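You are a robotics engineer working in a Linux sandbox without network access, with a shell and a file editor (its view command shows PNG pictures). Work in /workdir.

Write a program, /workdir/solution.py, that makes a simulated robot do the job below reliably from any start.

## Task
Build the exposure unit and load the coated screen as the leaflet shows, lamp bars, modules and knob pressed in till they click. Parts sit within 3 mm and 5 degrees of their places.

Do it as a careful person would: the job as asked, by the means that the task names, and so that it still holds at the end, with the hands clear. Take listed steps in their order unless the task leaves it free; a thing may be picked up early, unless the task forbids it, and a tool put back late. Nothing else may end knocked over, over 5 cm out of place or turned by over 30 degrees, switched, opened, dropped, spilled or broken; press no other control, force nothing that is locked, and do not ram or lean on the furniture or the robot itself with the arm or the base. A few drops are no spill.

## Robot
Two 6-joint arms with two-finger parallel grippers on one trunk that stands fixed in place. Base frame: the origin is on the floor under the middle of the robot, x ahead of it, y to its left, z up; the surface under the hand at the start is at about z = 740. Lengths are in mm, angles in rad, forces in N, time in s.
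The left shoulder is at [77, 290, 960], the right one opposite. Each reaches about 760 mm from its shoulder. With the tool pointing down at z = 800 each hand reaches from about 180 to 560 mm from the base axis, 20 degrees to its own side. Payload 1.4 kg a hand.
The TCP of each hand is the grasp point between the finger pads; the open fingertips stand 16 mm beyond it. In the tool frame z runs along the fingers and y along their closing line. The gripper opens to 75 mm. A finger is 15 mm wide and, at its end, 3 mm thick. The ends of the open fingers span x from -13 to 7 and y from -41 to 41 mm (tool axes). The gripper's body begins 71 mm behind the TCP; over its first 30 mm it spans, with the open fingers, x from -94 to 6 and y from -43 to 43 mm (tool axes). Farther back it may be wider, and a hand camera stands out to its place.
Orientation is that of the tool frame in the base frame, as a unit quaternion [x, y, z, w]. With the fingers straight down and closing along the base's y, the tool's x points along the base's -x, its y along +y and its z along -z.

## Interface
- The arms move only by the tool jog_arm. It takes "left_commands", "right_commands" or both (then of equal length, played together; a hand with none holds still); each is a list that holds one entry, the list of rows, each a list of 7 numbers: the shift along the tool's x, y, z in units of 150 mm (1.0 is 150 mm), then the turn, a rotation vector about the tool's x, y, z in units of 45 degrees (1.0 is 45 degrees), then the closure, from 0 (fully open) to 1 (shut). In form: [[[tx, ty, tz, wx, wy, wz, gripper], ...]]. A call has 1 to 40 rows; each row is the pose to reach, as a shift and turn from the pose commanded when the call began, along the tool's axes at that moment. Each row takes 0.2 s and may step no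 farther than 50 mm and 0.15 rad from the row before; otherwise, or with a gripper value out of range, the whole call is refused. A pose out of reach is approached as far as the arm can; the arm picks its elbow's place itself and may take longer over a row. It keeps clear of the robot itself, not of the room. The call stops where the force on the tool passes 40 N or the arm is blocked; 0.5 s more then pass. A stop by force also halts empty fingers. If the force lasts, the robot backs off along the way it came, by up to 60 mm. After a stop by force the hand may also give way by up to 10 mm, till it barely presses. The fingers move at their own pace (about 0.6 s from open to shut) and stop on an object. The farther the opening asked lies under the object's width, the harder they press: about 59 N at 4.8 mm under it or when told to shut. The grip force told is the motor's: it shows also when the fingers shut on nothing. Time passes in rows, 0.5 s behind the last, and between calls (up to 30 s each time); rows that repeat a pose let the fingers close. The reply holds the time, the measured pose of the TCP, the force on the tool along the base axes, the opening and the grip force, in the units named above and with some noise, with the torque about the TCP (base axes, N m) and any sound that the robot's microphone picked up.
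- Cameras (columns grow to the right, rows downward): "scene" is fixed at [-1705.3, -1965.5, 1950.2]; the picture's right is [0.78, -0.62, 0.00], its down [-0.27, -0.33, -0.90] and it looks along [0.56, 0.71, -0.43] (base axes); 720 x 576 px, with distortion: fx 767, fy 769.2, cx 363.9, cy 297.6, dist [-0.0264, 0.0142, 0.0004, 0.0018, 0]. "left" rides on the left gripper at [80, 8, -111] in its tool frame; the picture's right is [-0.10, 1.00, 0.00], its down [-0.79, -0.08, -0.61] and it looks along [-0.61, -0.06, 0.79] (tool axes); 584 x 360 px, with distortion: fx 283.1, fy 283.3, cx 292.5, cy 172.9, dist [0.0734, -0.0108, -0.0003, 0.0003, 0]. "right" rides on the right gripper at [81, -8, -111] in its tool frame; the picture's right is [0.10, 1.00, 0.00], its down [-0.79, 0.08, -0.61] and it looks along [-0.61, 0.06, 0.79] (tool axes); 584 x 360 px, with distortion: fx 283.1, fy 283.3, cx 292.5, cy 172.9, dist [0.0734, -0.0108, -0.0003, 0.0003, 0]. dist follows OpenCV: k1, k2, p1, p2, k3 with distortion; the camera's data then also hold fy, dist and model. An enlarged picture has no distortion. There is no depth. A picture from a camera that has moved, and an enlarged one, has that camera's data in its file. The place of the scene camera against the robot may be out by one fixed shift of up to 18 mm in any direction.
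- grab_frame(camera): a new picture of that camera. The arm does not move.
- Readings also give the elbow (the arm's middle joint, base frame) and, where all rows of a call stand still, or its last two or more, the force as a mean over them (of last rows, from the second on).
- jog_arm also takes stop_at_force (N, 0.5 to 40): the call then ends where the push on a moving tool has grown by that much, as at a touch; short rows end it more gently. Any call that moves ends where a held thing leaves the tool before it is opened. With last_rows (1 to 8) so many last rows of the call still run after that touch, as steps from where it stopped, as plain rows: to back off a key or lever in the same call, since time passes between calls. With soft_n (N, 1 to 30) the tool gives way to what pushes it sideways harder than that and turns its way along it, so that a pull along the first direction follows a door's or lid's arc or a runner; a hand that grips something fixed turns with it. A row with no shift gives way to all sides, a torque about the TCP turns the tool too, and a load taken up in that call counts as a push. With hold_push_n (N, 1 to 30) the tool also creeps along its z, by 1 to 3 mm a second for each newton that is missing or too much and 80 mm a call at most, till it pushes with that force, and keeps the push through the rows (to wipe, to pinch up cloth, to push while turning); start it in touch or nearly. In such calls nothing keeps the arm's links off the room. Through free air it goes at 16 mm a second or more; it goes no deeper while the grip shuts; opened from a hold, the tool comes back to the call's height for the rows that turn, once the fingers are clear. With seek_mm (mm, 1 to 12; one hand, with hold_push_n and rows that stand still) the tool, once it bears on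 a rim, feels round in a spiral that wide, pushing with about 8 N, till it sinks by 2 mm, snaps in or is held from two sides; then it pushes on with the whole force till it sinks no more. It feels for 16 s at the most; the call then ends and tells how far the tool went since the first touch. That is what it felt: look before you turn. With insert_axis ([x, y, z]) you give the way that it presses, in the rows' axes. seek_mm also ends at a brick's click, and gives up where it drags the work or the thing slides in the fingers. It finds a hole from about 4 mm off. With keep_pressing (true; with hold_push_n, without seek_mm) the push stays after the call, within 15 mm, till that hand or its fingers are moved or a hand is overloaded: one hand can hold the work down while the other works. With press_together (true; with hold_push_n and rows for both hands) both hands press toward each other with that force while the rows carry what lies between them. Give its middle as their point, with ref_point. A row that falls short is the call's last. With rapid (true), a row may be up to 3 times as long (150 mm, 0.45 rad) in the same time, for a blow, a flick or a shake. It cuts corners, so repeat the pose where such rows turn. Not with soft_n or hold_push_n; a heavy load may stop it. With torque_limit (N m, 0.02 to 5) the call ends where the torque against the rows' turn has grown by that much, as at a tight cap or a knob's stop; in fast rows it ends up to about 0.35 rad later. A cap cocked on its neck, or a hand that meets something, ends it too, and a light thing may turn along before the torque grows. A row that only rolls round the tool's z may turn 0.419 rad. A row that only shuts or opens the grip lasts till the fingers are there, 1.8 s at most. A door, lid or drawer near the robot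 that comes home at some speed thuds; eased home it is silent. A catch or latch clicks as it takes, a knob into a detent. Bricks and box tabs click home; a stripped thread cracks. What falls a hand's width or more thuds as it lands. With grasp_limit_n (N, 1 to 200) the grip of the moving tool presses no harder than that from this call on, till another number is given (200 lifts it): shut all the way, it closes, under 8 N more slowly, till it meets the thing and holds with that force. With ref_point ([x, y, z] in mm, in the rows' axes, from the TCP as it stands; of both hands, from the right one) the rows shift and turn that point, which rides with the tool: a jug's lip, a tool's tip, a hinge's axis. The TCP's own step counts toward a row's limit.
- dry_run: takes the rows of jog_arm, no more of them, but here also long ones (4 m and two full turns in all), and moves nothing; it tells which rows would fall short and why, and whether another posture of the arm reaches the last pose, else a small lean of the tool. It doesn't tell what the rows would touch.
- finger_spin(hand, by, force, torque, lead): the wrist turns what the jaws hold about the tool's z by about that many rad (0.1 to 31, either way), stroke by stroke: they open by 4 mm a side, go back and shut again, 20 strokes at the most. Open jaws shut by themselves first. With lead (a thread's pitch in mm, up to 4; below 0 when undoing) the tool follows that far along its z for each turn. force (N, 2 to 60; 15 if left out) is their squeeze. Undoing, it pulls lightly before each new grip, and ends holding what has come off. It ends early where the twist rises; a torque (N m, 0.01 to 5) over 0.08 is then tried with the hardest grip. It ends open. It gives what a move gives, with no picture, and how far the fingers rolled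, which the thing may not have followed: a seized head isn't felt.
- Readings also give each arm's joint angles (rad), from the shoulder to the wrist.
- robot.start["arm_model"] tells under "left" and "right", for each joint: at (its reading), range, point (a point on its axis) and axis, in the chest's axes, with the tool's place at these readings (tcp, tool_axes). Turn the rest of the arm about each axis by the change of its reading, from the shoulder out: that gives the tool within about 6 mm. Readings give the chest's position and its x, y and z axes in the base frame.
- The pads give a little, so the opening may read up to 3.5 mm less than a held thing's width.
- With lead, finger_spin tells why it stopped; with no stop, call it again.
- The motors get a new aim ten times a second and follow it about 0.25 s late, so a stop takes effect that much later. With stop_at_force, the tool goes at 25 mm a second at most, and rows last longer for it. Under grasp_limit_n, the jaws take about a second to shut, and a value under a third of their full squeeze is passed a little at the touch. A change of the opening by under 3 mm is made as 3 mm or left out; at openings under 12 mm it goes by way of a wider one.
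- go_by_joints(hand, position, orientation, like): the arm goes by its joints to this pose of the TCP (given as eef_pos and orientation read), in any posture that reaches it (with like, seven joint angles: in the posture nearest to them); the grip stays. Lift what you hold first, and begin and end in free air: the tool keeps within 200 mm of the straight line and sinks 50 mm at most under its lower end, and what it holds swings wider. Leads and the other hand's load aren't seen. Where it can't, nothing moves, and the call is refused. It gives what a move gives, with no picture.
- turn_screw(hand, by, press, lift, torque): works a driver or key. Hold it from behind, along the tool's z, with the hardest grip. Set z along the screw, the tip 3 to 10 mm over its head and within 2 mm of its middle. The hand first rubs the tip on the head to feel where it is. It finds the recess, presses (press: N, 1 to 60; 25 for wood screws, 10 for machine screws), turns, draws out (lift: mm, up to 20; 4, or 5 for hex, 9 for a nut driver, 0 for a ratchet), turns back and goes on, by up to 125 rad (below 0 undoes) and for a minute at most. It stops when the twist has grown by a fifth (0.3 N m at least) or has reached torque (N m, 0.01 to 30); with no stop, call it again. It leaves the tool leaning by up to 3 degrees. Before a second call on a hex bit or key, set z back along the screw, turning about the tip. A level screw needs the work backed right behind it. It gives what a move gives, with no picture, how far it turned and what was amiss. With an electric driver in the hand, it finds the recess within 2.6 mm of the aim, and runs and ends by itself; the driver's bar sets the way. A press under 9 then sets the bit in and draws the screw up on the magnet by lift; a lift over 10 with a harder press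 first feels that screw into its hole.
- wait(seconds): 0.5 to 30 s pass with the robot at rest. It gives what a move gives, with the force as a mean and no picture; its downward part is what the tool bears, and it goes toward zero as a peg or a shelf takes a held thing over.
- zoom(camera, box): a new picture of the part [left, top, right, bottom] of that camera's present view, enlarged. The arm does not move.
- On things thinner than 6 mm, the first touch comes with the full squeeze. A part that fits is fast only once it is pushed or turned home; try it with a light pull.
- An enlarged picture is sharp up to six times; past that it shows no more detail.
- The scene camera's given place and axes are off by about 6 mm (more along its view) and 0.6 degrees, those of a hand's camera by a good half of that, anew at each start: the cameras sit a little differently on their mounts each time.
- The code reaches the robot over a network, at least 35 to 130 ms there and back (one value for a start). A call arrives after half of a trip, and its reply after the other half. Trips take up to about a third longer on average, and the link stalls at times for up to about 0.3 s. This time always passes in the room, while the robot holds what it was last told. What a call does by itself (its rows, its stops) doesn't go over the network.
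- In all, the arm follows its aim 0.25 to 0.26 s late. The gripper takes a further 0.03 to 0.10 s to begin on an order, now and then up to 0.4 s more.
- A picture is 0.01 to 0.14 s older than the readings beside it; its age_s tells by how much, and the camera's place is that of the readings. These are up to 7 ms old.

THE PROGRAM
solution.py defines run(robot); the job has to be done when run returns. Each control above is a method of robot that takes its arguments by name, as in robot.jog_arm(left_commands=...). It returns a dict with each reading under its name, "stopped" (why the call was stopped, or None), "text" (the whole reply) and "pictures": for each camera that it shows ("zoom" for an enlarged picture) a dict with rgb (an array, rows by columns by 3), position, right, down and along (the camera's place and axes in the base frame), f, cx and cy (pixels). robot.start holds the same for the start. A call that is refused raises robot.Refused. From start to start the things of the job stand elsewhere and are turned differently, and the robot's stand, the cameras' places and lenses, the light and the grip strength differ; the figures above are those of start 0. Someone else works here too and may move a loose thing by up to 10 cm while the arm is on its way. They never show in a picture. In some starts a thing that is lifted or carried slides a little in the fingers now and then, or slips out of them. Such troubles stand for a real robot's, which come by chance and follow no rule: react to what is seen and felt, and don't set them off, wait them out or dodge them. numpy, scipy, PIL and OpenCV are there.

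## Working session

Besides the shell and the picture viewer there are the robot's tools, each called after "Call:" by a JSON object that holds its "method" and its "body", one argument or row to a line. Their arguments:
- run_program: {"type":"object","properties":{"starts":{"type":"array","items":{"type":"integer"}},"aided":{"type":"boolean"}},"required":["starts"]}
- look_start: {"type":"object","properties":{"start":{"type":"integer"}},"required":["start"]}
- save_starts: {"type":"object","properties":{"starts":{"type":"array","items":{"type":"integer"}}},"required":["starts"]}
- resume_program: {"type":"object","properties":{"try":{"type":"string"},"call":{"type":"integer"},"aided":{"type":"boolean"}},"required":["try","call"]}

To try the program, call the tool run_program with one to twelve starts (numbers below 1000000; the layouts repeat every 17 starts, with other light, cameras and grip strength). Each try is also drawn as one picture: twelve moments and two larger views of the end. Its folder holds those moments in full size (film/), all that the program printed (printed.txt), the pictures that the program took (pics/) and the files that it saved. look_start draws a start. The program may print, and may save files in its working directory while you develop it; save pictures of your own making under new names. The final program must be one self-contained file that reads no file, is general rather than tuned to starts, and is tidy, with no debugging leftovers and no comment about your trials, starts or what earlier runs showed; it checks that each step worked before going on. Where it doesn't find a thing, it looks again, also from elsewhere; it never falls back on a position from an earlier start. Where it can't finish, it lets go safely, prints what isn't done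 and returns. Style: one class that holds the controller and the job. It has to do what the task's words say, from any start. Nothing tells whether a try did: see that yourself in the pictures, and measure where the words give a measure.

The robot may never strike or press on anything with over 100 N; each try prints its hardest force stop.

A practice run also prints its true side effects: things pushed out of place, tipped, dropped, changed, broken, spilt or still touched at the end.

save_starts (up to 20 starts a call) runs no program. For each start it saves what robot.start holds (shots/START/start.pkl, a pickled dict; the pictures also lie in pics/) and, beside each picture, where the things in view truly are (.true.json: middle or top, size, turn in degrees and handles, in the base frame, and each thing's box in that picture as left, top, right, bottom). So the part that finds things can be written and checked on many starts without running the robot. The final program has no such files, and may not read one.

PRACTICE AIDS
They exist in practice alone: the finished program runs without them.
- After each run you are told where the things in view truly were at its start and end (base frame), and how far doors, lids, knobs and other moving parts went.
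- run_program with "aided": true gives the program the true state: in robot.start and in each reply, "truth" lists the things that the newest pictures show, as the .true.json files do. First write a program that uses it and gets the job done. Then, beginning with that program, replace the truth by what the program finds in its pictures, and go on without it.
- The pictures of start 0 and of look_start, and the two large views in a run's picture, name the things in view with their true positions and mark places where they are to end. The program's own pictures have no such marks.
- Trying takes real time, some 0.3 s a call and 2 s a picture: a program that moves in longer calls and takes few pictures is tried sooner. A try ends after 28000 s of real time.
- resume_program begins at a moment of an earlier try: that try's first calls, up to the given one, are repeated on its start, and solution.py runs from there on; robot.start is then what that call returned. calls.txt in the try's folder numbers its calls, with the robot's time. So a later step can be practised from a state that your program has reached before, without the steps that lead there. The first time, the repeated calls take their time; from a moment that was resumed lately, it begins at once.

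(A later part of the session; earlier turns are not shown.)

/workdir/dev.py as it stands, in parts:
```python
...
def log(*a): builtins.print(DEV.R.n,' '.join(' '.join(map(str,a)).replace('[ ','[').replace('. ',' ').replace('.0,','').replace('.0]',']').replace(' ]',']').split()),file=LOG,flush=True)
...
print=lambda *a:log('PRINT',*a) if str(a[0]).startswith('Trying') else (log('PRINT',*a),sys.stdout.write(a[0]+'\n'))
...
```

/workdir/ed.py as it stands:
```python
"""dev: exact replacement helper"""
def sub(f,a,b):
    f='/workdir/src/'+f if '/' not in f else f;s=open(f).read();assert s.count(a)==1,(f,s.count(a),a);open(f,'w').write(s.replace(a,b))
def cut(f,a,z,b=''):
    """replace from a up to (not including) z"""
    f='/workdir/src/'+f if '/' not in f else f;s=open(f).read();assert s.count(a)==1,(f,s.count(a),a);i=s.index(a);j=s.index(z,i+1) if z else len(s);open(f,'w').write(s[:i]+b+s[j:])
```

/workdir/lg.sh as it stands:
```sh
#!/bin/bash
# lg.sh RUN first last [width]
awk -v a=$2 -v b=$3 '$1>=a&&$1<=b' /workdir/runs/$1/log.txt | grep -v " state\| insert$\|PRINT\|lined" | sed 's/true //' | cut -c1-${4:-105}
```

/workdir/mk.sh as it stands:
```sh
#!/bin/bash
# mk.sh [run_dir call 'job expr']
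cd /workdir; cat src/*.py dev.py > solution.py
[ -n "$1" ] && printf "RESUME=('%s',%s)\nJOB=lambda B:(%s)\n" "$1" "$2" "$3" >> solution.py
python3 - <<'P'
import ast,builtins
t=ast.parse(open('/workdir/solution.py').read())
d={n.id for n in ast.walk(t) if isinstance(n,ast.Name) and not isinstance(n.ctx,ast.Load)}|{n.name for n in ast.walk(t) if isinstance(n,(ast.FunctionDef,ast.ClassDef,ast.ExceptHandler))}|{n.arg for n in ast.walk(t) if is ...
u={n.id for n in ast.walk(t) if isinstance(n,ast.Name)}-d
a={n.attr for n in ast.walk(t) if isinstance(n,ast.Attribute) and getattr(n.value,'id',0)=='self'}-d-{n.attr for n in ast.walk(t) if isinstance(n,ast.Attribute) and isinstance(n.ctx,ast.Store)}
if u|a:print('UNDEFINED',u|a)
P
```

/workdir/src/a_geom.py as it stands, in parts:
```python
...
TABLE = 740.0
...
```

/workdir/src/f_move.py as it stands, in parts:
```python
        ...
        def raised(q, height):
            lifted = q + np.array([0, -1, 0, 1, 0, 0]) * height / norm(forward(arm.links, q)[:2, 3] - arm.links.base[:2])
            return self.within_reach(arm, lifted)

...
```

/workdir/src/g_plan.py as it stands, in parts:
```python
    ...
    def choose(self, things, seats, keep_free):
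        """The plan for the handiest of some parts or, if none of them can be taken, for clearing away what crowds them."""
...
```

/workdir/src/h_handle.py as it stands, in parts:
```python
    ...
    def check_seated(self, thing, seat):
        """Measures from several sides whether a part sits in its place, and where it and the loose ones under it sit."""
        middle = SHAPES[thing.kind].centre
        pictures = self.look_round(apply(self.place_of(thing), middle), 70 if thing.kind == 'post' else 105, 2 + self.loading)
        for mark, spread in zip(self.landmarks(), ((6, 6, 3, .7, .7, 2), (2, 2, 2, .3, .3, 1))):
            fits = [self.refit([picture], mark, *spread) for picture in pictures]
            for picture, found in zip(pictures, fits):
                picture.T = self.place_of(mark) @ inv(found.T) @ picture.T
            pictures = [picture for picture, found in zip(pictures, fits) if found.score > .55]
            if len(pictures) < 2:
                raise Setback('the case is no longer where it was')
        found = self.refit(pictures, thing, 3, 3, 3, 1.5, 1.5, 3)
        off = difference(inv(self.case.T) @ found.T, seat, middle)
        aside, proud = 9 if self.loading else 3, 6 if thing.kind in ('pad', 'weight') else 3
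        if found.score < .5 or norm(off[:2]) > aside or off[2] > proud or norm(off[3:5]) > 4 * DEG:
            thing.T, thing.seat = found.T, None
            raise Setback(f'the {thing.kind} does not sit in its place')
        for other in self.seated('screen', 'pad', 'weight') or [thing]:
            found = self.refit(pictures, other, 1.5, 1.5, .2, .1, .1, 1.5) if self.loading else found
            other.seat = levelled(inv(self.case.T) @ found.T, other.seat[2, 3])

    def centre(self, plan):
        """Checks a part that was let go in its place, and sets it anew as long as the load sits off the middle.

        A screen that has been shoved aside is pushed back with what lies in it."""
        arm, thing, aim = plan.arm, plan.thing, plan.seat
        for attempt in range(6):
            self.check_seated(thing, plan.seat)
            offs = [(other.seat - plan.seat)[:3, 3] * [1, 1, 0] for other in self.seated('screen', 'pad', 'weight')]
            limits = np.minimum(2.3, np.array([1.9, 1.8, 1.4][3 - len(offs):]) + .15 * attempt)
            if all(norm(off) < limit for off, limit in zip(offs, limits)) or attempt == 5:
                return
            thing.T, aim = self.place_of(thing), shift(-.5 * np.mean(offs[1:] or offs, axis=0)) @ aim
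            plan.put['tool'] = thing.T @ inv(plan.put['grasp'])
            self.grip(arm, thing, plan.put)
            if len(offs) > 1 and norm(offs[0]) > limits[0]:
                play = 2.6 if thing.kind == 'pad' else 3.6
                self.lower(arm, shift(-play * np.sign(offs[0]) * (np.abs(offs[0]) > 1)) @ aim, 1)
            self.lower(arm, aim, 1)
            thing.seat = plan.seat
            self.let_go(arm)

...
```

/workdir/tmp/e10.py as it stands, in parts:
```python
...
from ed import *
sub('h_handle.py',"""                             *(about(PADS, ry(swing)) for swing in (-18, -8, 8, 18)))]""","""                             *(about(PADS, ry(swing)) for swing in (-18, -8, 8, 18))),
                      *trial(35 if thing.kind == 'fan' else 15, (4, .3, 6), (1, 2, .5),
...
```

```bash
cd /workdir; ./lg.sh 042_start175 1005 1110 220; echo; ./lg.sh 042_start162 500 560 200; grep -n "" runs/042_start175/calls.txt | sed -n 1066,1082p | cut -c1-400
```

```text
1007 inspect pane 0.94 [432 -53.3 756.5] y-0.6 T0.1 [438 -57 755] y179 T0
1007 plan pane 1.4 l@[433 18 768] tilt0 ask0 m16 -> l@[431 257 825] tilt0 ask0 m8
1011 refit pane 0.89 n172 [-1.4 0.1 -1.7 0 -0.6 0.2]
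1011 correct [-1 -0.3 -0.9 -0.1 -0.4 0.1]
1017 shut w 13.7 want 14.0 at [432.4 17.1 768.6] truth [438 -58 755] y179 T0
1018 grasp1 0.90 n80 [0 0 0 -0.3 -0.5 -0.1]
1018 picked pane w 13.7 sag [0.8 -0.3 5.1 -0.1 -0.1 0.2]
1021 >> ['stopped in row 5 (left hand): the held thing left the tool; the commanded pose is now the measured one']
1021 SETBACK in travel the left arm was stopped (stopped in row 5 (left hand): the held thing left the tool; the commanded pose is now the measured one)
1022 bear 0 [421.8 -50.6 857.9] y179.8 T2.3 [432 -40 755] y179 T0 F [-3 2 0]
1027 case [501.1 215.8 740] y-92.6 T0.0 [509 211 759] y-93 T0
1027 find_again
1034 inspect pane 0.98 [424.4 -35.8 756.3] y-0.3 T0.2 [432 -40 755] y179 T0
1034 plan pane 2.0 l@[425 35 768] tilt0 ask0 m16 -> l@[432 259 825] tilt0 ask0 m8
1038 refit pane 0.90 n173 [1.1 -0.3 -1 -0.1 -0.9 0.1]
1038 correct [0.8 -2.4 -1.7 -0 -0.5 -0.1]
1044 shut w 13.7 want 14.0 at [426.8 33.7 768.7] truth [432 -40 755] y179 T0
1045 grasp1 0.89 n85 [2.5 0.1 0 -0.4 -0.4 0]
1045 picked pane w 13.7 sag [1.2 1 4.8 -0.1 -0 0.2]
1051 see 0.87 [0.4 -1.8 19.9 0 -0.4 0] [512 251 833] y-93 T1
1053 see 0.86 [0.5 1 13.7 -0.1 -0.1 -0.1] [512 254 827] y-94 T1
1055 see 0.84 [-0.9 0.4 11.8 0.1 -0.1 0.1] [511 253 825] y-93 T1
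1057 see 0.85 [0.3 -0 11.9 0 0 0.2] [512 253 825] y-93 T1
1059 see 0.85 [0 0 1.2 0 0 0.2] [512 253 814] y-93 T1
1067 check pane [-0.8 -0.3 0] [-1 -0.1] 0.95
1067 plan screen 1.0 l@[301 578 778] tilt7 ask0 m16 -> l@[446 225 838] tilt7 ask0 m8
1070 refit screen 0.98 n172 [-1.5 -0.4 -0.9 0.1 0 0.2]
1070 correct [-1.8 -0.3 -1.3 -0.2 0.1 0.4]
1074 shut w 13.3 want 14.0 at [298.2 578.9 776.8] truth [376 588 758] y-110 T0
1075 grasp1 0.97 n124 [-0.3 0.1 -0 0.3 -0 0.6]
1075 picked screen w 13.3 sag [-0.7 1 0.3 0.2 0.1 0]
1078 >> ['heard: thud', 'stopped in row 8 (left hand): the held thing left the tool; the commanded pose is now the measured one']
1078 SETBACK in travel the left arm was stopped (stopped in row 8 (left hand): the held thing left the tool; the commanded pose is now the measured one)
1079 bear 0 [372.8 554.9 860.2] y-107.5 T0.7 [273 461 9] y96 T0 F [0 0 0]
1084 case [497.6 217.5 740] y-91.8 T0.0 [509 211 759] y-93 T0
1084 find_again
1090 inspect screen 0.00 [380.5 575.8 758] y-91.3 T0.0 [273 461 9] y96 T0
1102 inspect screen 0.27 [443.4 399.2 834.6] y171.7 T89.7 [273 461 9] y96 T0
1108 inspect screen 0.10 [238.9 477.5 839] y-3.5 T95.9 [273 461 9] y96 T0

501 see 0.95 [-0.1 0.6 10.8 -0.1 -0.2 0.1] [397 289 771] y179 T0
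503 bear -4 [1.1 0.1 0.7 -0.2 -0.4 0] [398 289 761] y179 T0 F [3 0 1]
504 see 0.90 [0.7 0.2 1.3 -0.3 -0.4 0.2] [398 289 761] y179 T0
506 bear -9 [1.3 0.3 0 -0.2 -0.5 0.2] [398 289 761] y179 T0 F [-2 1 8]
507 bear -13 [1.1 0.3 -1.1 -0.2 -0.5 0.2] [398 289 761] y179 T0 F [0 0 12]
508 >> ['heard: snap']
508 bear -18 [1 0.2 -2.6 -0.3 -0.4 0.2] [398 289 760] y179 T0 F [-2 0 18]
509 bear -4 [0.6 0.2 -0.5 -0.3 -0.3 0.2] [398 289 760] y179 T0 F [-3 0 5]
510 bear 0 [-0.2 0.2 0.9 -0.3 -0.2 0.2] [398 289 760] y179 T0 F [2 0 -1]
512 plan fan 0.8 l@[325 -19 774] tilt8 ask3 m16 -> l@[530 251 791] tilt7 ask0 m8
515 refit fan 0.89 n118 [-0.5 -0.4 1.1 -0.5 -0.3 -0.2]
515 correct [-1.3 0.1 0.8 -0.3 -0.2 -0.5]
519 shut w 39.6 want 40.0 at [322.7 -18.6 774.5] truth [330 -21 758] y13 T0
520 grasp1 0.95 n89 [-0.4 0.3 -0.1 0.7 -0.5 -1.5]
520 picked fan w 39.6 sag [-1 0.3 -0.6 0.2 0.2 0.1]
526 see 0.87 [-2.3 -1.2 19.7 0.2 0.2 -0.3] [536 245 794] y88 T2
528 see 0.86 [0.9 -0.2 10.8 -0.2 -0.4 -0.3] [539 246 784] y88 T3
530 see 0.86 [0.6 -0.1 10.4 -0.2 -0.4 -0] [538 246 784] y88 T3
532 bear -4 [-0.7 -1.3 2.5 -0.3 0.1 0.2] [537 246 777] y89 T3 F [2 0 4]
533 see 0.86 [-1 -0.8 2.5 -0.5 0.2 0.4] [537 246 777] y89 T3
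535 bear -9 [-2.6 -1 -0.4 -0.1 0.7 0.3] [537 246 776] y89 T2 F [-6 0 8]
536 bear -13 [-2.2 0.5 -1.3 0.1 0.7 0.6] [537 246 776] y89 T2 F [2 0 14]
537 bear -18 [-2.5 1.2 -2.6 0.3 0.8 0.7] [537 246 776] y89 T2 F [0 0 16]
538 >> ['heard: snap']
538 bear -22 [-2 2.2 -3.9 0.6 1 1.2] [537 245 775] y89 T0 F [0 -1 21]
539 >> ['heard: pop']
539 bear -4 [-1 0.4 0.4 0.3 0.7 0.8] [537 246 775] y89 T0 F [0 1 5]
540 bear 0 [-1 -1.7 1.5 0 0.8 0.7] [537 246 775] y89 T0 F [-2 0 1]
541 >> ['heard: snap']
544 plan driver 6.6 l@[454 -160 775] tilt21 ask15 m18 -> l@[533 308 793] tilt14 ask0 m8
547 refit driver 0.80 n196 [3.6 -0.4 -1.5 0.6 0 0.7]
547 correct [2.8 0.5 -3.1 0.8 0.1 0.6]
553 shut w 52.4 want 50.0 at [460.1 -163.5 778.1] truth [465 -170 765] y150 T2
554 grasp1 0.78 n166 [1.8 -1.1 0.5 -1.4 -1.4 3.3]
554 picked driver w 52.4 sag [1.1 -3.2 13.8 -1.2 0 0]
559 grasp1 0.94 n168 [-0.7 -0.6 2.4 -3.7 -1 -1.8]
1066:1066 1847.5 s jog_arm
1067:1067 1847.6 s zoom
1068:1068 1853.1 s jog_arm
1069:1069 1854.9 s jog_arm
1070:1070 1855.1 s zoom
1071:1071 1857.0 s jog_arm
1072:1072 1858.1 s jog_arm
1073:1073 1859.3 s jog_arm
1074:1074 1861.5 s jog_arm
1075:1075 1861.6 s zoom
1076:1076 1862.9 s jog_arm
1077:1077 1864.1 s jog_arm
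1078:1078 1866.7 s jog_arm
1079:1079 1867.7 s jog_arm
1080:1080 1869.4 s jog_arm
1081:1081 1871.0 s jog_arm
1082:1082 1873.3 s jog_arm
```

```bash
cd /workdir; sed -n 80,212p src/f_move.py
```

```text
    def bear(self, arm, push):
        """Stays where the hand has got to and pushes there with this force."""
        rows = 2 + int(max(norm(push - arm.push) / 2, np.abs(arm.q - arm.aim).max() / .03))
        self.play(arm, np.linspace(arm.aim, arm.q, rows + 1)[1:], trim=np.zeros(6), push=push)

    def settle(self, arm, T):
        """Goes to T nearby so that friction holds each joint back as it will on the way down from there."""
        q = readings_for(arm, T)
        if self.leeway(arm, q) < -.1:
            raise Setback(f'the {arm.name} arm does not reach')
        lead = LAG * np.where(readings_for(arm, shift(-10 * Z) @ T) - q < -LAG, -1, 1)
        self.play(arm, [*self.sweep(arm, arm.aim, q - 2.5 * lead, 12), *(q - k * lead for k in (2.5, 1, .4, 0))], trim=.6 * lead)

    def travel(self, arm, goal):
        """Goes to joint angles through free air; away from both ends it stays above anything that may stand loose."""
        obstacles, routes = self.obstacles(), []

        def raised(q, height):
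            lifted = q + np.array([0, -1, 0, 1, 0, 0]) * height / norm(forward(arm.links, q)[:2, 3] - arm.links.base[:2])
            return self.within_reach(arm, lifted)

        for first, last in sorted(np.ndindex(5, 5), key=sum):
            stops = [arm.aim, *(raised(q, 35 * k) for q, k in ((arm.aim, first), (goal, last)) if k), goal]
            poses = tool_pose(arm, np.vstack([np.linspace(a, b, 30) for a, b in zip(stops, stops[1:])]))
            points = fingers_at(poses, max(arm.width, arm.opening))
            if arm.held:
                points = np.hstack([points, apply(poses @ arm.grasp, SHAPES[arm.held.kind].edges['point'][::3])])
            away = norm(poses[:, None, :2, 3] - poses[[0, -1], :2, 3], axis=2).min(1)
            room = np.min([self.clearance(arm, poses, obstacles.far), 3 * (points[..., 0].min(1) - 125),
                           np.where(away < 3, 99, headroom(obstacles.far, points)),
                           np.where(away < 35, 99, points[..., 2].min(1) - TABLE - 72)], axis=0)
            routes.append(((np.minimum(away, 22) - room).max(), stops))
            if routes[-1][0] <= 0:
                break
        stops = min(routes, key=lambda route: route[0])[1]
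        path = [*np.vstack([self.sweep(arm, a, b, 25 if arm.held else 40) for a, b in zip(stops, stops[1:])]), goal]
        self.play(arm, path, trim=np.zeros(6))
        if arm.astray and not arm.held:
            arm.astray = False
            self.take_readings(self.call('go_by_joints', hand=arm.name, position=arm.command[:3, 3].tolist(), like=arm.angles,
                                         orientation=Rotation.from_matrix(arm.command[:3, :3]).as_quat().tolist()))

    def approach(self, arm, T):
        self.travel(arm, readings_for(arm, shift(10 * Z) @ T))
        self.settle(arm, T)

    @staticmethod
    def polar(arm, bearing, reach, height, lean=0):
        """Joint angles for the fingers pointing down, at a bearing toward the arm's own side."""
        swing = rz(bearing * SIDE[arm.name])
        return joints(arm.links, pose(swing @ ry(-lean) @ DOWN, np.r_[arm.links.base[:2], height] + reach * swing @ X))

    def park(self, arm):
        goal = self.polar(arm, 35, 250, 960)
        if np.abs(goal - arm.aim).max() > .05:
            self.travel(arm, goal)

    def call_up(self, arm):
        """Gives an arm the bench to itself."""
        for other in self.arms.values():
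            if other is not arm:
                self.park(other)

    def set_opening(self, arm, opening, rows=3):
        self.play(arm, [arm.aim] * (rows + 1), np.r_[np.linspace(arm.width, opening, rows + 1)[1:], opening])

    # ------------------------------------------------------------ first look round

    def lookouts(self, arm, point):
        """Safe postures from which the camera has a point in its free field."""
        q = self.chance.uniform([-1.2, -.4, -.8, -.55, -.45, -1.7], [1.2, 1, 1, .15, .45, 1.7], (40000, 6))
        q[:, 3] -= q[:, 1] + q[:, 2]
        q = np.vstack([arm.aim, q[self.leeway(arm, q) > .08]])
        T = tool_pose(arm, q)
        camera = T @ arm.eye
        seen = apply(inv(camera), point)
        ray, slope = unit(camera[:, :3, 3] - point), seen[:, :2] / np.maximum(seen[:, 2:], 1)
        good = np.flatnonzero((T[:, 2, 3] > 850) & (T[:, 2, 3] < 1000) & (ray[:, 2] > .5) & (np.abs(slope[:, 0]) < .7)
                              & (np.abs(slope[:, 1] + .28) < .16))
        heights = self.obstacles().far
        good = good[np.minimum(self.clearance(arm, T[good], heights), headroom(heights, fingers_at(T[good], 75))) > 35]
        return Record(q=q[good], ray=ray[good], slope=slope[good], distance=norm(seen[good], axis=1))

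    def sweep_bench(self, arm):
        """Wide pictures of the arm's half of the bench, then of the case from postures that differ widely."""
        pictures, case = [], None
        arm.opening = 0
        for bearing, reach in ((20, 235), (-10, 235), (-42, 250), (-35, 390), (-8, 390), (18, 390)):
            bearing, lean = (bearing, reach / 30 - 8) + self.chance.uniform(-3, 3, 2) * self.setbacks
            goal = self.polar(arm, bearing, reach, 1000 - reach / 6, lean)
            self.play(arm, [*self.sweep(arm, arm.aim, goal), goal])
            pictures.append(self.snap(arm))
        for picture in pictures[::-1] * 2:
            if not getattr(picture, 'sighting', None):
                found = self.sight_case(picture, case)
                case = case if found is None else found
        return pictures

    def calibrate(self, arm):
        point = apply(self.case.T, SHAPES['case'].centre)
        posts = self.lookouts(arm, point)
        worth = (np.abs(posts.slope[:, 0]) < .3) * (posts.distance > 240) * posts.ray[:, 2] / posts.distance
        chosen = [worth.argmax()]
        for _ in range(6):
            apart = norm((posts.q[:, None] - posts.q[chosen]) * [1.5, 1, 1, 1, 1.3, .6], axis=2).min(1)
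            chosen.append((apart * worth).argmax())
        pictures, arm.opening = [], 75
        for q in sorted(posts.q[chosen], key=lambda q: q[5]):
            self.travel(arm, q)
            pictures.append(self.snap(arm, point, 140))
            self.sight_case(pictures[-1], self.case.T)
        self.solve_eye(arm, pictures)
        return pictures

    def survey(self):
        for arm in self.arms.values():
            self.play(arm, self.sweep(arm, arm.aim, self.polar(arm, 35, 250, 960)))
        wide, close = [], []
        for arm in self.arms.values():
            wide += self.sweep_bench(arm)
            self.play(arm, self.sweep(arm, arm.aim, self.polar(arm, 35, 250, 960)))
        if not any(picture.sighting for picture in wide):
            raise Setback('the case is not in view')
        self.solve_arms(wide)
        self.find_fixtures(wide)
        for arm in self.arms.values():
            self.call_up(arm)
            close += self.calibrate(arm)
        self.solve_arms(wide + close)
        self.find_fixtures(wide)
        return wide
```

View /workdir/runs/042_start175/film.png

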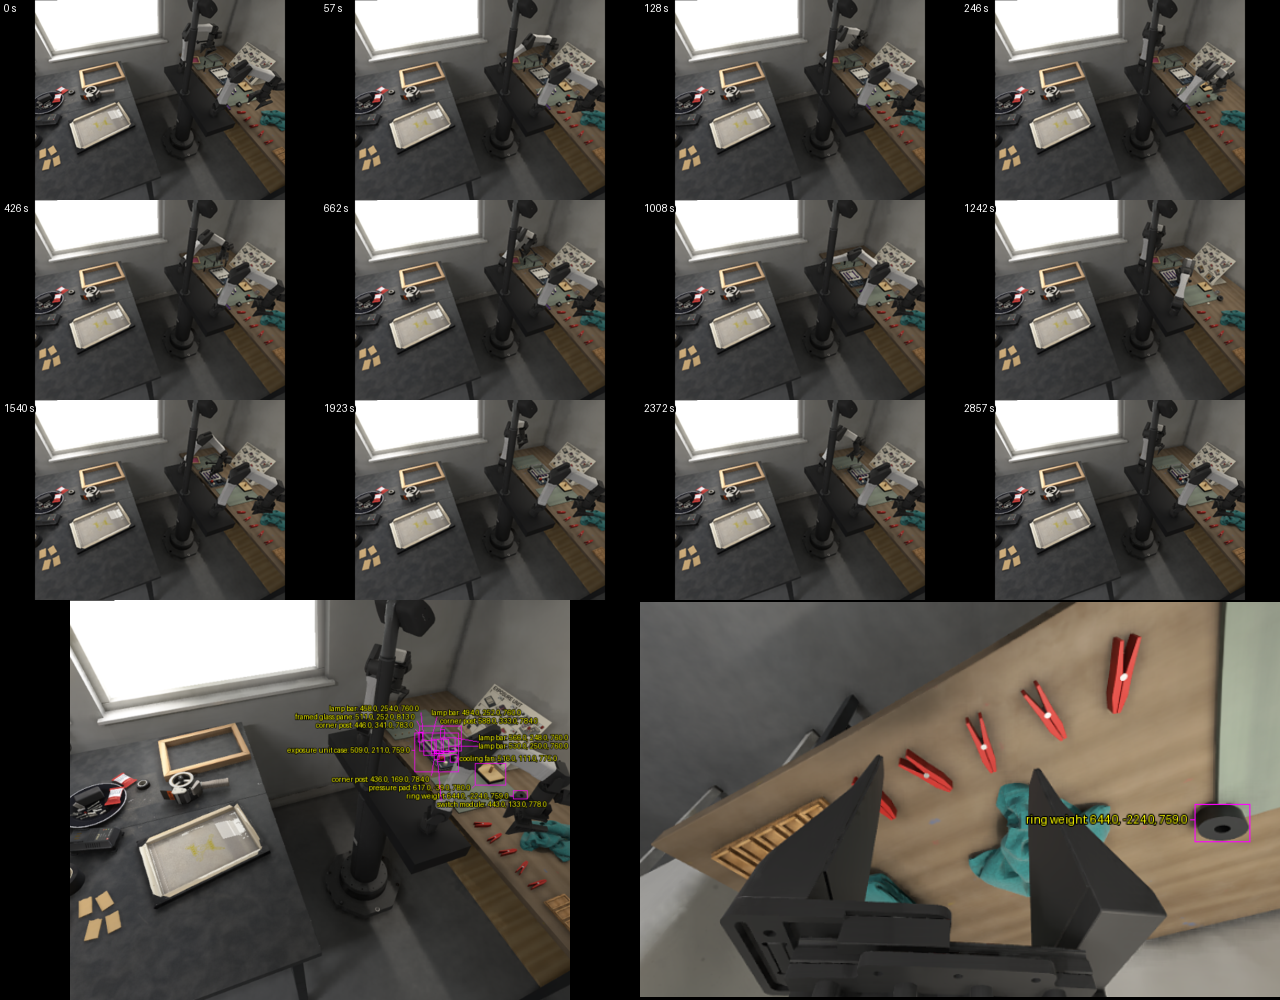

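```bash
cd /workdir; grep -h -B3 -A2 "left the tool" runs/0[234]*/log.txt | grep -v "SETBACK\|PRINT" | grep "picked\|>>\|bear 0" | sed 's/; the commanded pose is now the measured one//; s/sag.*//' | cut -c1-150 | tail -120
```

```text
372 bear 0 [-1.3 0.6 1.2 -0.4 -0.2 0.7] true [362 -50 775] y-178 T0 F 0.7
373 >> ['heard: snap']
374 >> ['stopped in row 1 (right hand): the held thing left the tool']
376 bear 0 [0.6 1.6 2.2 -0.3 -0.6 0.5] true [362 -50 775] y-178 T0 F 0.3
807 picked pad w 14.0 
810 >> ['stopped in row 12 (right hand): the held thing left the tool']
811 bear 0 [504.9 -296.4 850.2] y124.8 T1.2 true [541 -281 780] y127 T0 F 0.4
1042 picked weight w 47.7 
1045 >> ['stopped in row 1 (left hand): the held thing left the tool']
1046 bear 0 [375.6 -104.4 809] y81.6 T1.4 true [376 -93 760] y119 T0 F 0.6
314 picked bar w 13.1 
316 >> ['stopped in row 3 (left hand): the held thing left the tool']
317 bear 0 [378.2 -64.2 772.2] y0.5 T1.1 true [380 -66 748] y-1 T0 F 0.1
792 picked pad w 13.8 
796 >> ['stopped in row 4 (left hand): the held thing left the tool']
797 bear 0 [473 117.5 889.7] y-116.4 T5.2 true [429 117 820] y70 T61 F 0.2
959 picked weight w 51.3 
962 >> ['stopped in row 4 (right hand): the held thing left the tool']
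963 bear 0 [592.9 -380.1 878.9] y-7.6 T15.3 true [622 -387 756] y175 T12 F 0.5
1076 picked weight w 48.0 
1078 >> ['stopped in row 4 (left hand): the held thing left the tool']
1079 bear 0 [373.6 -42.4 804.4] y-155.9 T0.4 true [376 -36 760] y92 T0 F 0.1
836 picked screen w 13.0 
839 >> ['stopped in row 4 (left hand): the held thing left the tool']
840 bear 0 [385 407.9 828.2] y3.8 T0.6 true [376 397 758] y7 T0 F -0.2
1043 >> ['stopped in row 1 (left hand): the held thing left the tool']
1044 bear 0 [519.3 256 856.8] y-88.8 T1.5 true [524 250 813] y-90 T0 F -0.6
1175 picked screen w 13.2 
1178 >> ['stopped in row 5 (left hand): the held thing left the tool']
1179 bear 0 [350.9 578.8 855.4] y-108.5 T0.9 true [360 575 758] y-109 T0 F -0.4
729 >> ['stopped in row 3 (left hand): the held thing left the tool']
730 bear 0 [5.4 -1.3 40.3 -0.2 -1.7 0] true [472 10 817] y91 T3 F -0.8
754 picked pane w 13.6 
762 >> ['stopped in row 3 (left hand): the held thing left the tool']
763 bear 0 [446.7 12 887.9] y90.4 T2.1 true [444 15 799] y91 T26 F -0.3
896 picked weight w 49.5 
898 >> ['stopped in row 4 (right hand): the held thing left the tool']
899 bear 0 [425.4 -311 802.4] y-143.2 T1.6 true [416 -313 760] y-12 T0 F -1.1
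919 picked weight w 49.3 
922 >> ['heard: thud', 'stopped in row 6 (right hand): the held thing left the tool']
923 bear 0 [430.3 -279.5 852.1] y-95.2 T0.4 true [420 -309 760] y2 T0 F 0.0
775 picked screen w 12.9 
777 >> ['stopped in row 3 (left hand): the held thing left the tool']
778 bear 0 [357.2 396.3 786.2] y96.1 T0.8 true [364 391 758] y-85 T0 F -1.2
864 picked pad w 13.6 
867 >> ['stopped in row 6 (left hand): the held thing left the tool']
868 bear 0 [358.2 41.1 842.4] y-90.2 T1.3 true [331 42 771] y90 T0 F -0.2
823 picked pad w 13.7 
825 >> ['stopped in row 3 (right hand): the held thing left the tool']
826 bear 0 [626.2 -195.6 788.3] y91.2 T0.4 true [620 -194 780] y-92 T0 F -0.4
451 picked driver w 29.4 
454 >> ['stopped in row 4 (right hand): the held thing left the tool']
455 bear 0 [382.1 -248.7 844.7] y-102.6 T0.5 true [395 -239 764] y-100 T0 F -0.9
513 bear 0 [-0.1 0.6 0.8 0.3 -0.5 -0.1] true [343 144 775] y90 T1 F [1 4 2]
514 >> ['heard: snap']
517 >> ['stopped in row 2 (right hand): the held thing left the tool']
864 picked screen w 12.9 
866 >> ['stopped in row 3 (left hand): the held thing left the tool']
867 bear 0 [340.9 402 788] y-93.0 T0.3 true [352 378 758] y-92 T0 F [1 -1 -1]
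1234 picked pad w 13.6 
1237 >> ['stopped in row 1 (left hand): the held thing left the tool']
1238 bear 0 [435.9 -49 786.9] y-123.2 T0.6 true [443 -51 780] y-118 T0 F [0 -2 0]
978 picked pane w 13.6 
981 >> ['stopped in row 4 (left hand): the held thing left the tool']
982 bear 0 [619.6 404.5 851.1] y-10.5 T3.5 true [610 401 755] y-11 T0 F [0 0 1]
1066 picked pad w 13.9 
1069 >> ['stopped in row 11 (right hand): the held thing left the tool']
1070 bear 0 [500.4 -149.3 844.4] y90.8 T0.7 true [527 -184 790] y-96 T9 F [0 0 0]
857 picked driver w 29.4 
860 >> ['stopped in row 1 (left hand): the held thing left the tool']
861 bear 0 [361.2 -66.6 785] y45.1 T0.7 true [370 -67 764] y45 T0 F [0 1 0]
168 picked bar w 13.2 
170 >> ['stopped in row 3 (right hand): the held thing left the tool']
171 bear 0 [313.3 -136.2 782.7] y-32.5 T0.2 true [319 -134 757] y-32 T0 F [0 1 -1]
1021 picked weight w 49.9 
1023 >> ['stopped in row 4 (right hand): the held thing left the tool']
1024 bear 0 [626.4 -380.6 808.2] y7.9 T14.9 true [630 -395 755] y-134 T11 F [2 1 0]
524 picked driver w 29.4 
527 >> ['stopped in row 6 (left hand): the held thing left the tool']
528 bear 0 [355.7 -26.7 855.2] y9.7 T0.3 true [360 -30 764] y10 T0 F [1 -2 0]
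454 picked driver w 50.2 
456 >> ['stopped in row 3 (right hand): the held thing left the tool']
457 bear 0 [643.9 -378.9 779.3] y-167.4 T18.2 true [644 -385 755] y-169 T0 F [3 0 0]
879 picked weight w 47.8 
881 >> ['stopped in row 4 (right hand): the held thing left the tool']
882 bear 0 [630.1 -379.5 807.7] y-16.3 T15.0 true [624 -379 757] y-138 T17 F [0 0 1]
810 picked pad w 13.7 
812 >> ['stopped in row 3 (right hand): the held thing left the tool']
813 bear 0 [570.3 -178.9 784.7] y82.1 T0.9 true [575 -175 780] y82 T0 F [1 1 0]
325 picked bar w 12.9 
328 >> ['stopped in row 5 (right hand): the held thing left the tool']
329 bear 0 [517.8 -276.4 856.2] y-103.0 T0.4 true [503 -269 756] y-103 T90 F [0 1 -1]
491 bear 0 [-1.7 -0.2 1.8 0 0.7 0.8] true [409 -54 777] y0 T2 F [-2 0 0]
494 >> ['stopped in row 2 (right hand): the held thing left the tool']
497 bear 0 [-1.6 0.2 1.8 -0.3 0.7 0.7] true [409 -54 778] y-1 T0 F [-2 0 1]
1018 picked pane w 13.7 
1021 >> ['stopped in row 5 (left hand): the held thing left the tool']
1022 bear 0 [421.8 -50.6 857.9] y179.8 T2.3 true [432 -40 755] y179 T0 F [-3 2 0]
1075 picked screen w 13.3 
1078 >> ['heard: thud', 'stopped in row 8 (left hand): the held thing left the tool']
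1079 bear 0 [372.8 554.9 860.2] y-107.5 T0.7 true [273 461 9] y96 T0 F [0 0 0]
```

```bash
cd /workdir; ls runs/042_start156 runs/042_start156/film | head -40; ls runs/042_start156/pics | tail -5; cat stats.py; grep -h "check pane\| stack " runs/042_start156/log.txt runs/042_start162/log.txt runs/042_start151/log.txt
```

```text
runs/042_start156:
calls.txt
dev.pkl
film
film.png
log.txt
pics
printed.txt
solution.py

runs/042_start156/film:
00_0s.png
01_42s.png
02_77s.png
03_114s.png
04_203s.png
05_322s.png
06_443s.png
07_617s.png
08_844s.png
09_986s.png
10_1154s.png
11_1319s.png
861_zoom.png
863_zoom.json
863_zoom.png
865_zoom.json
865_zoom.png
import glob,re,collections,numpy as np,sys
W=collections.defaultdict(list);R=collections.defaultdict(list);G=collections.defaultdict(list);I=collections.defaultdict(list)
for f in sum([glob.glob(f'/workdir/runs/{a}_*/log.txt') for a in sys.argv[1:]],[]):
    r=g=1
    for l in open(f):
        p=l.split()
        if len(p)<4: continue
        if p[1]=='refit' and p[2]!='case': r=float(p[3])
        if p[1] in('grasp1','grasp'): g=float(p[2])
        if p[1]=='inspect': I[p[2]].append(float(p[3]))
        if p[1]=='picked': W[p[2]].append(float(p[4]));R[p[2]].append(r);G[p[2]].append(g)
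for k in W: print(k,len(W[k]),'w',np.percentile(W[k],[0,2,50,98,100]).round(1),'refit',np.percentile(R[k],[0,2,10,50]).round(2),'grasp',np.percentile(G[k],[0,2,10,50]).round(2),'insp',np.percentile(I[k],[2,10,25,50]).round(2))
657 check pane [0 1 0.] true [0.9 1] 0.97
693 stack screen [0 0.7 0] true [0.9 1] 0.97
756 stack screen [-0.4 0.7] true [0.9 1] pad [-0.9 -0.4 0] true [0 -1.1] 0.79
811 stack screen [-0.4 1] true [0.9 1] pad [1.6 0.7] true [2.9 1.1] weight [0.4 0.8 0] true [1.9 1] 0.98
1015 check pane [0.7 -1.1 0] true [1 -1.] 0.95
1051 stack screen [0.6 0.2 0] true [0 2.] 0.92
1112 stack screen [0.3 0.1] true [1 2.] pad [-0.1 0.4 0] true [0 3.] 0.89
1182 stack screen [0.9 0.1] true [1 2.] pad [-0.4 -0.6] true [0 2.] weight [-0.7 -0.8 0] true [-1 1.] 0.97
729 check pane [1 -0.8 0] true [1 -0.] 0.96
765 stack screen [-0.1 -0.1 0] true [1 -0.] 0.86
818 stack screen [0 -0.6] true [1 -0.] pad [-0.8 -1.2 0] true [0 -1.] 0.92
848 stack screen [0.4 -0.2] true [1 -0.] pad [-2.3 -0.4 0] true [-1 -0.] 0.95
872 stack screen [0.7 -1.5] true [2 -1.] pad [1.2 2 0] true [3 -5.] 0.52
981 stack screen [0.9 -0.8] true [2 -0.] pad [0.7 1 0] true [2 1.] 0.84
1054 stack screen [1 -0.5] true [2 -0.] pad [0.7 0.3] true [2 1.] weight [0.5 -0.3 0] true [1 -0.] 1.00
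```

```bash
cd /workdir; python3 - <<'P'
import glob,re,numpy as np
np.set_printoptions(precision=2,suppress=True)
E={k:[] for k in('screen','pad','weight','pane')}
for f in sorted(glob.glob('runs/03[0-9]_*/log.txt')+glob.glob('runs/042_*/log.txt')+glob.glob('runs/02[6-9]_*/log.txt')):
    L=open(f).read().split('\n')
    S=[l for l in L if ' stack ' in l and 'weight' in l][-1:]+[l for l in L if 'check pane' in l][-1:]
    for l in S:
        for k,a,b in re.findall(r'(\w+) \[([^\]]*)\] true \[([^\]]*)\]',l):
            E[k].append([*map(float,a.split()[:2]),*map(float,b.split())])
for k,v in E.items():
    v=np.array(v);e=v[:,2:]-v[:,:2]
    print(k,len(v),'err mean',e.mean(0),'sd',e.std(0),'est norm',np.percentile(np.hypot(*v[:,:2].T),[50,80,90,100]),'true norm',np.sort(np.hypot(*v[:,2:].T))[-6:])
P
```

```text
screen 56 err mean [ 0.11 -0.  ] sd [0.76 0.86] est norm [0.83 1.21 1.39 3.34] true norm [2.   2.   2.24 2.3  3.06 3.16]
pad 56 err mean [0.16 0.03] sd [0.81 0.76] est norm [0.74 1.2  1.37 1.84] true norm [2.24 2.35 2.55 3.06 3.1  3.16]
weight 56 err mean [ 0.26 -0.01] sd [0.78 0.81] est norm [0.89 1.14 1.36 1.7 ] true norm [2.02 2.06 2.12 2.15 2.24 2.24]
pane 58 err mean [ 0.1  -0.09] sd [0.51 0.65] est norm [1.14 1.43 1.66 2.77] true norm [1.84 1.97 2.02 2.12 2.55 2.9 ]
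```

```bash
cd /workdir; python3 - <<'P'
from ed import *
sub('f_move.py',"sorted(np.ndindex(5, 5), key=sum)","sorted(np.ndindex(7, 7), key=sum)")
sub('f_move.py',"raised(q, 35 * k)","raised(q, 24 * k)")
sub('f_move.py',"- TABLE - 72)]","- TABLE - 62)]")
sub('h_handle.py',"else 105, 2 + self.loading)","else 105, 2 + 3 * self.loading)")
sub('h_handle.py',"[1.9, 1.8, 1.4]","[1.8, 1.6, 1.4]")
P
./mk.sh
```

```text
(no output)
```

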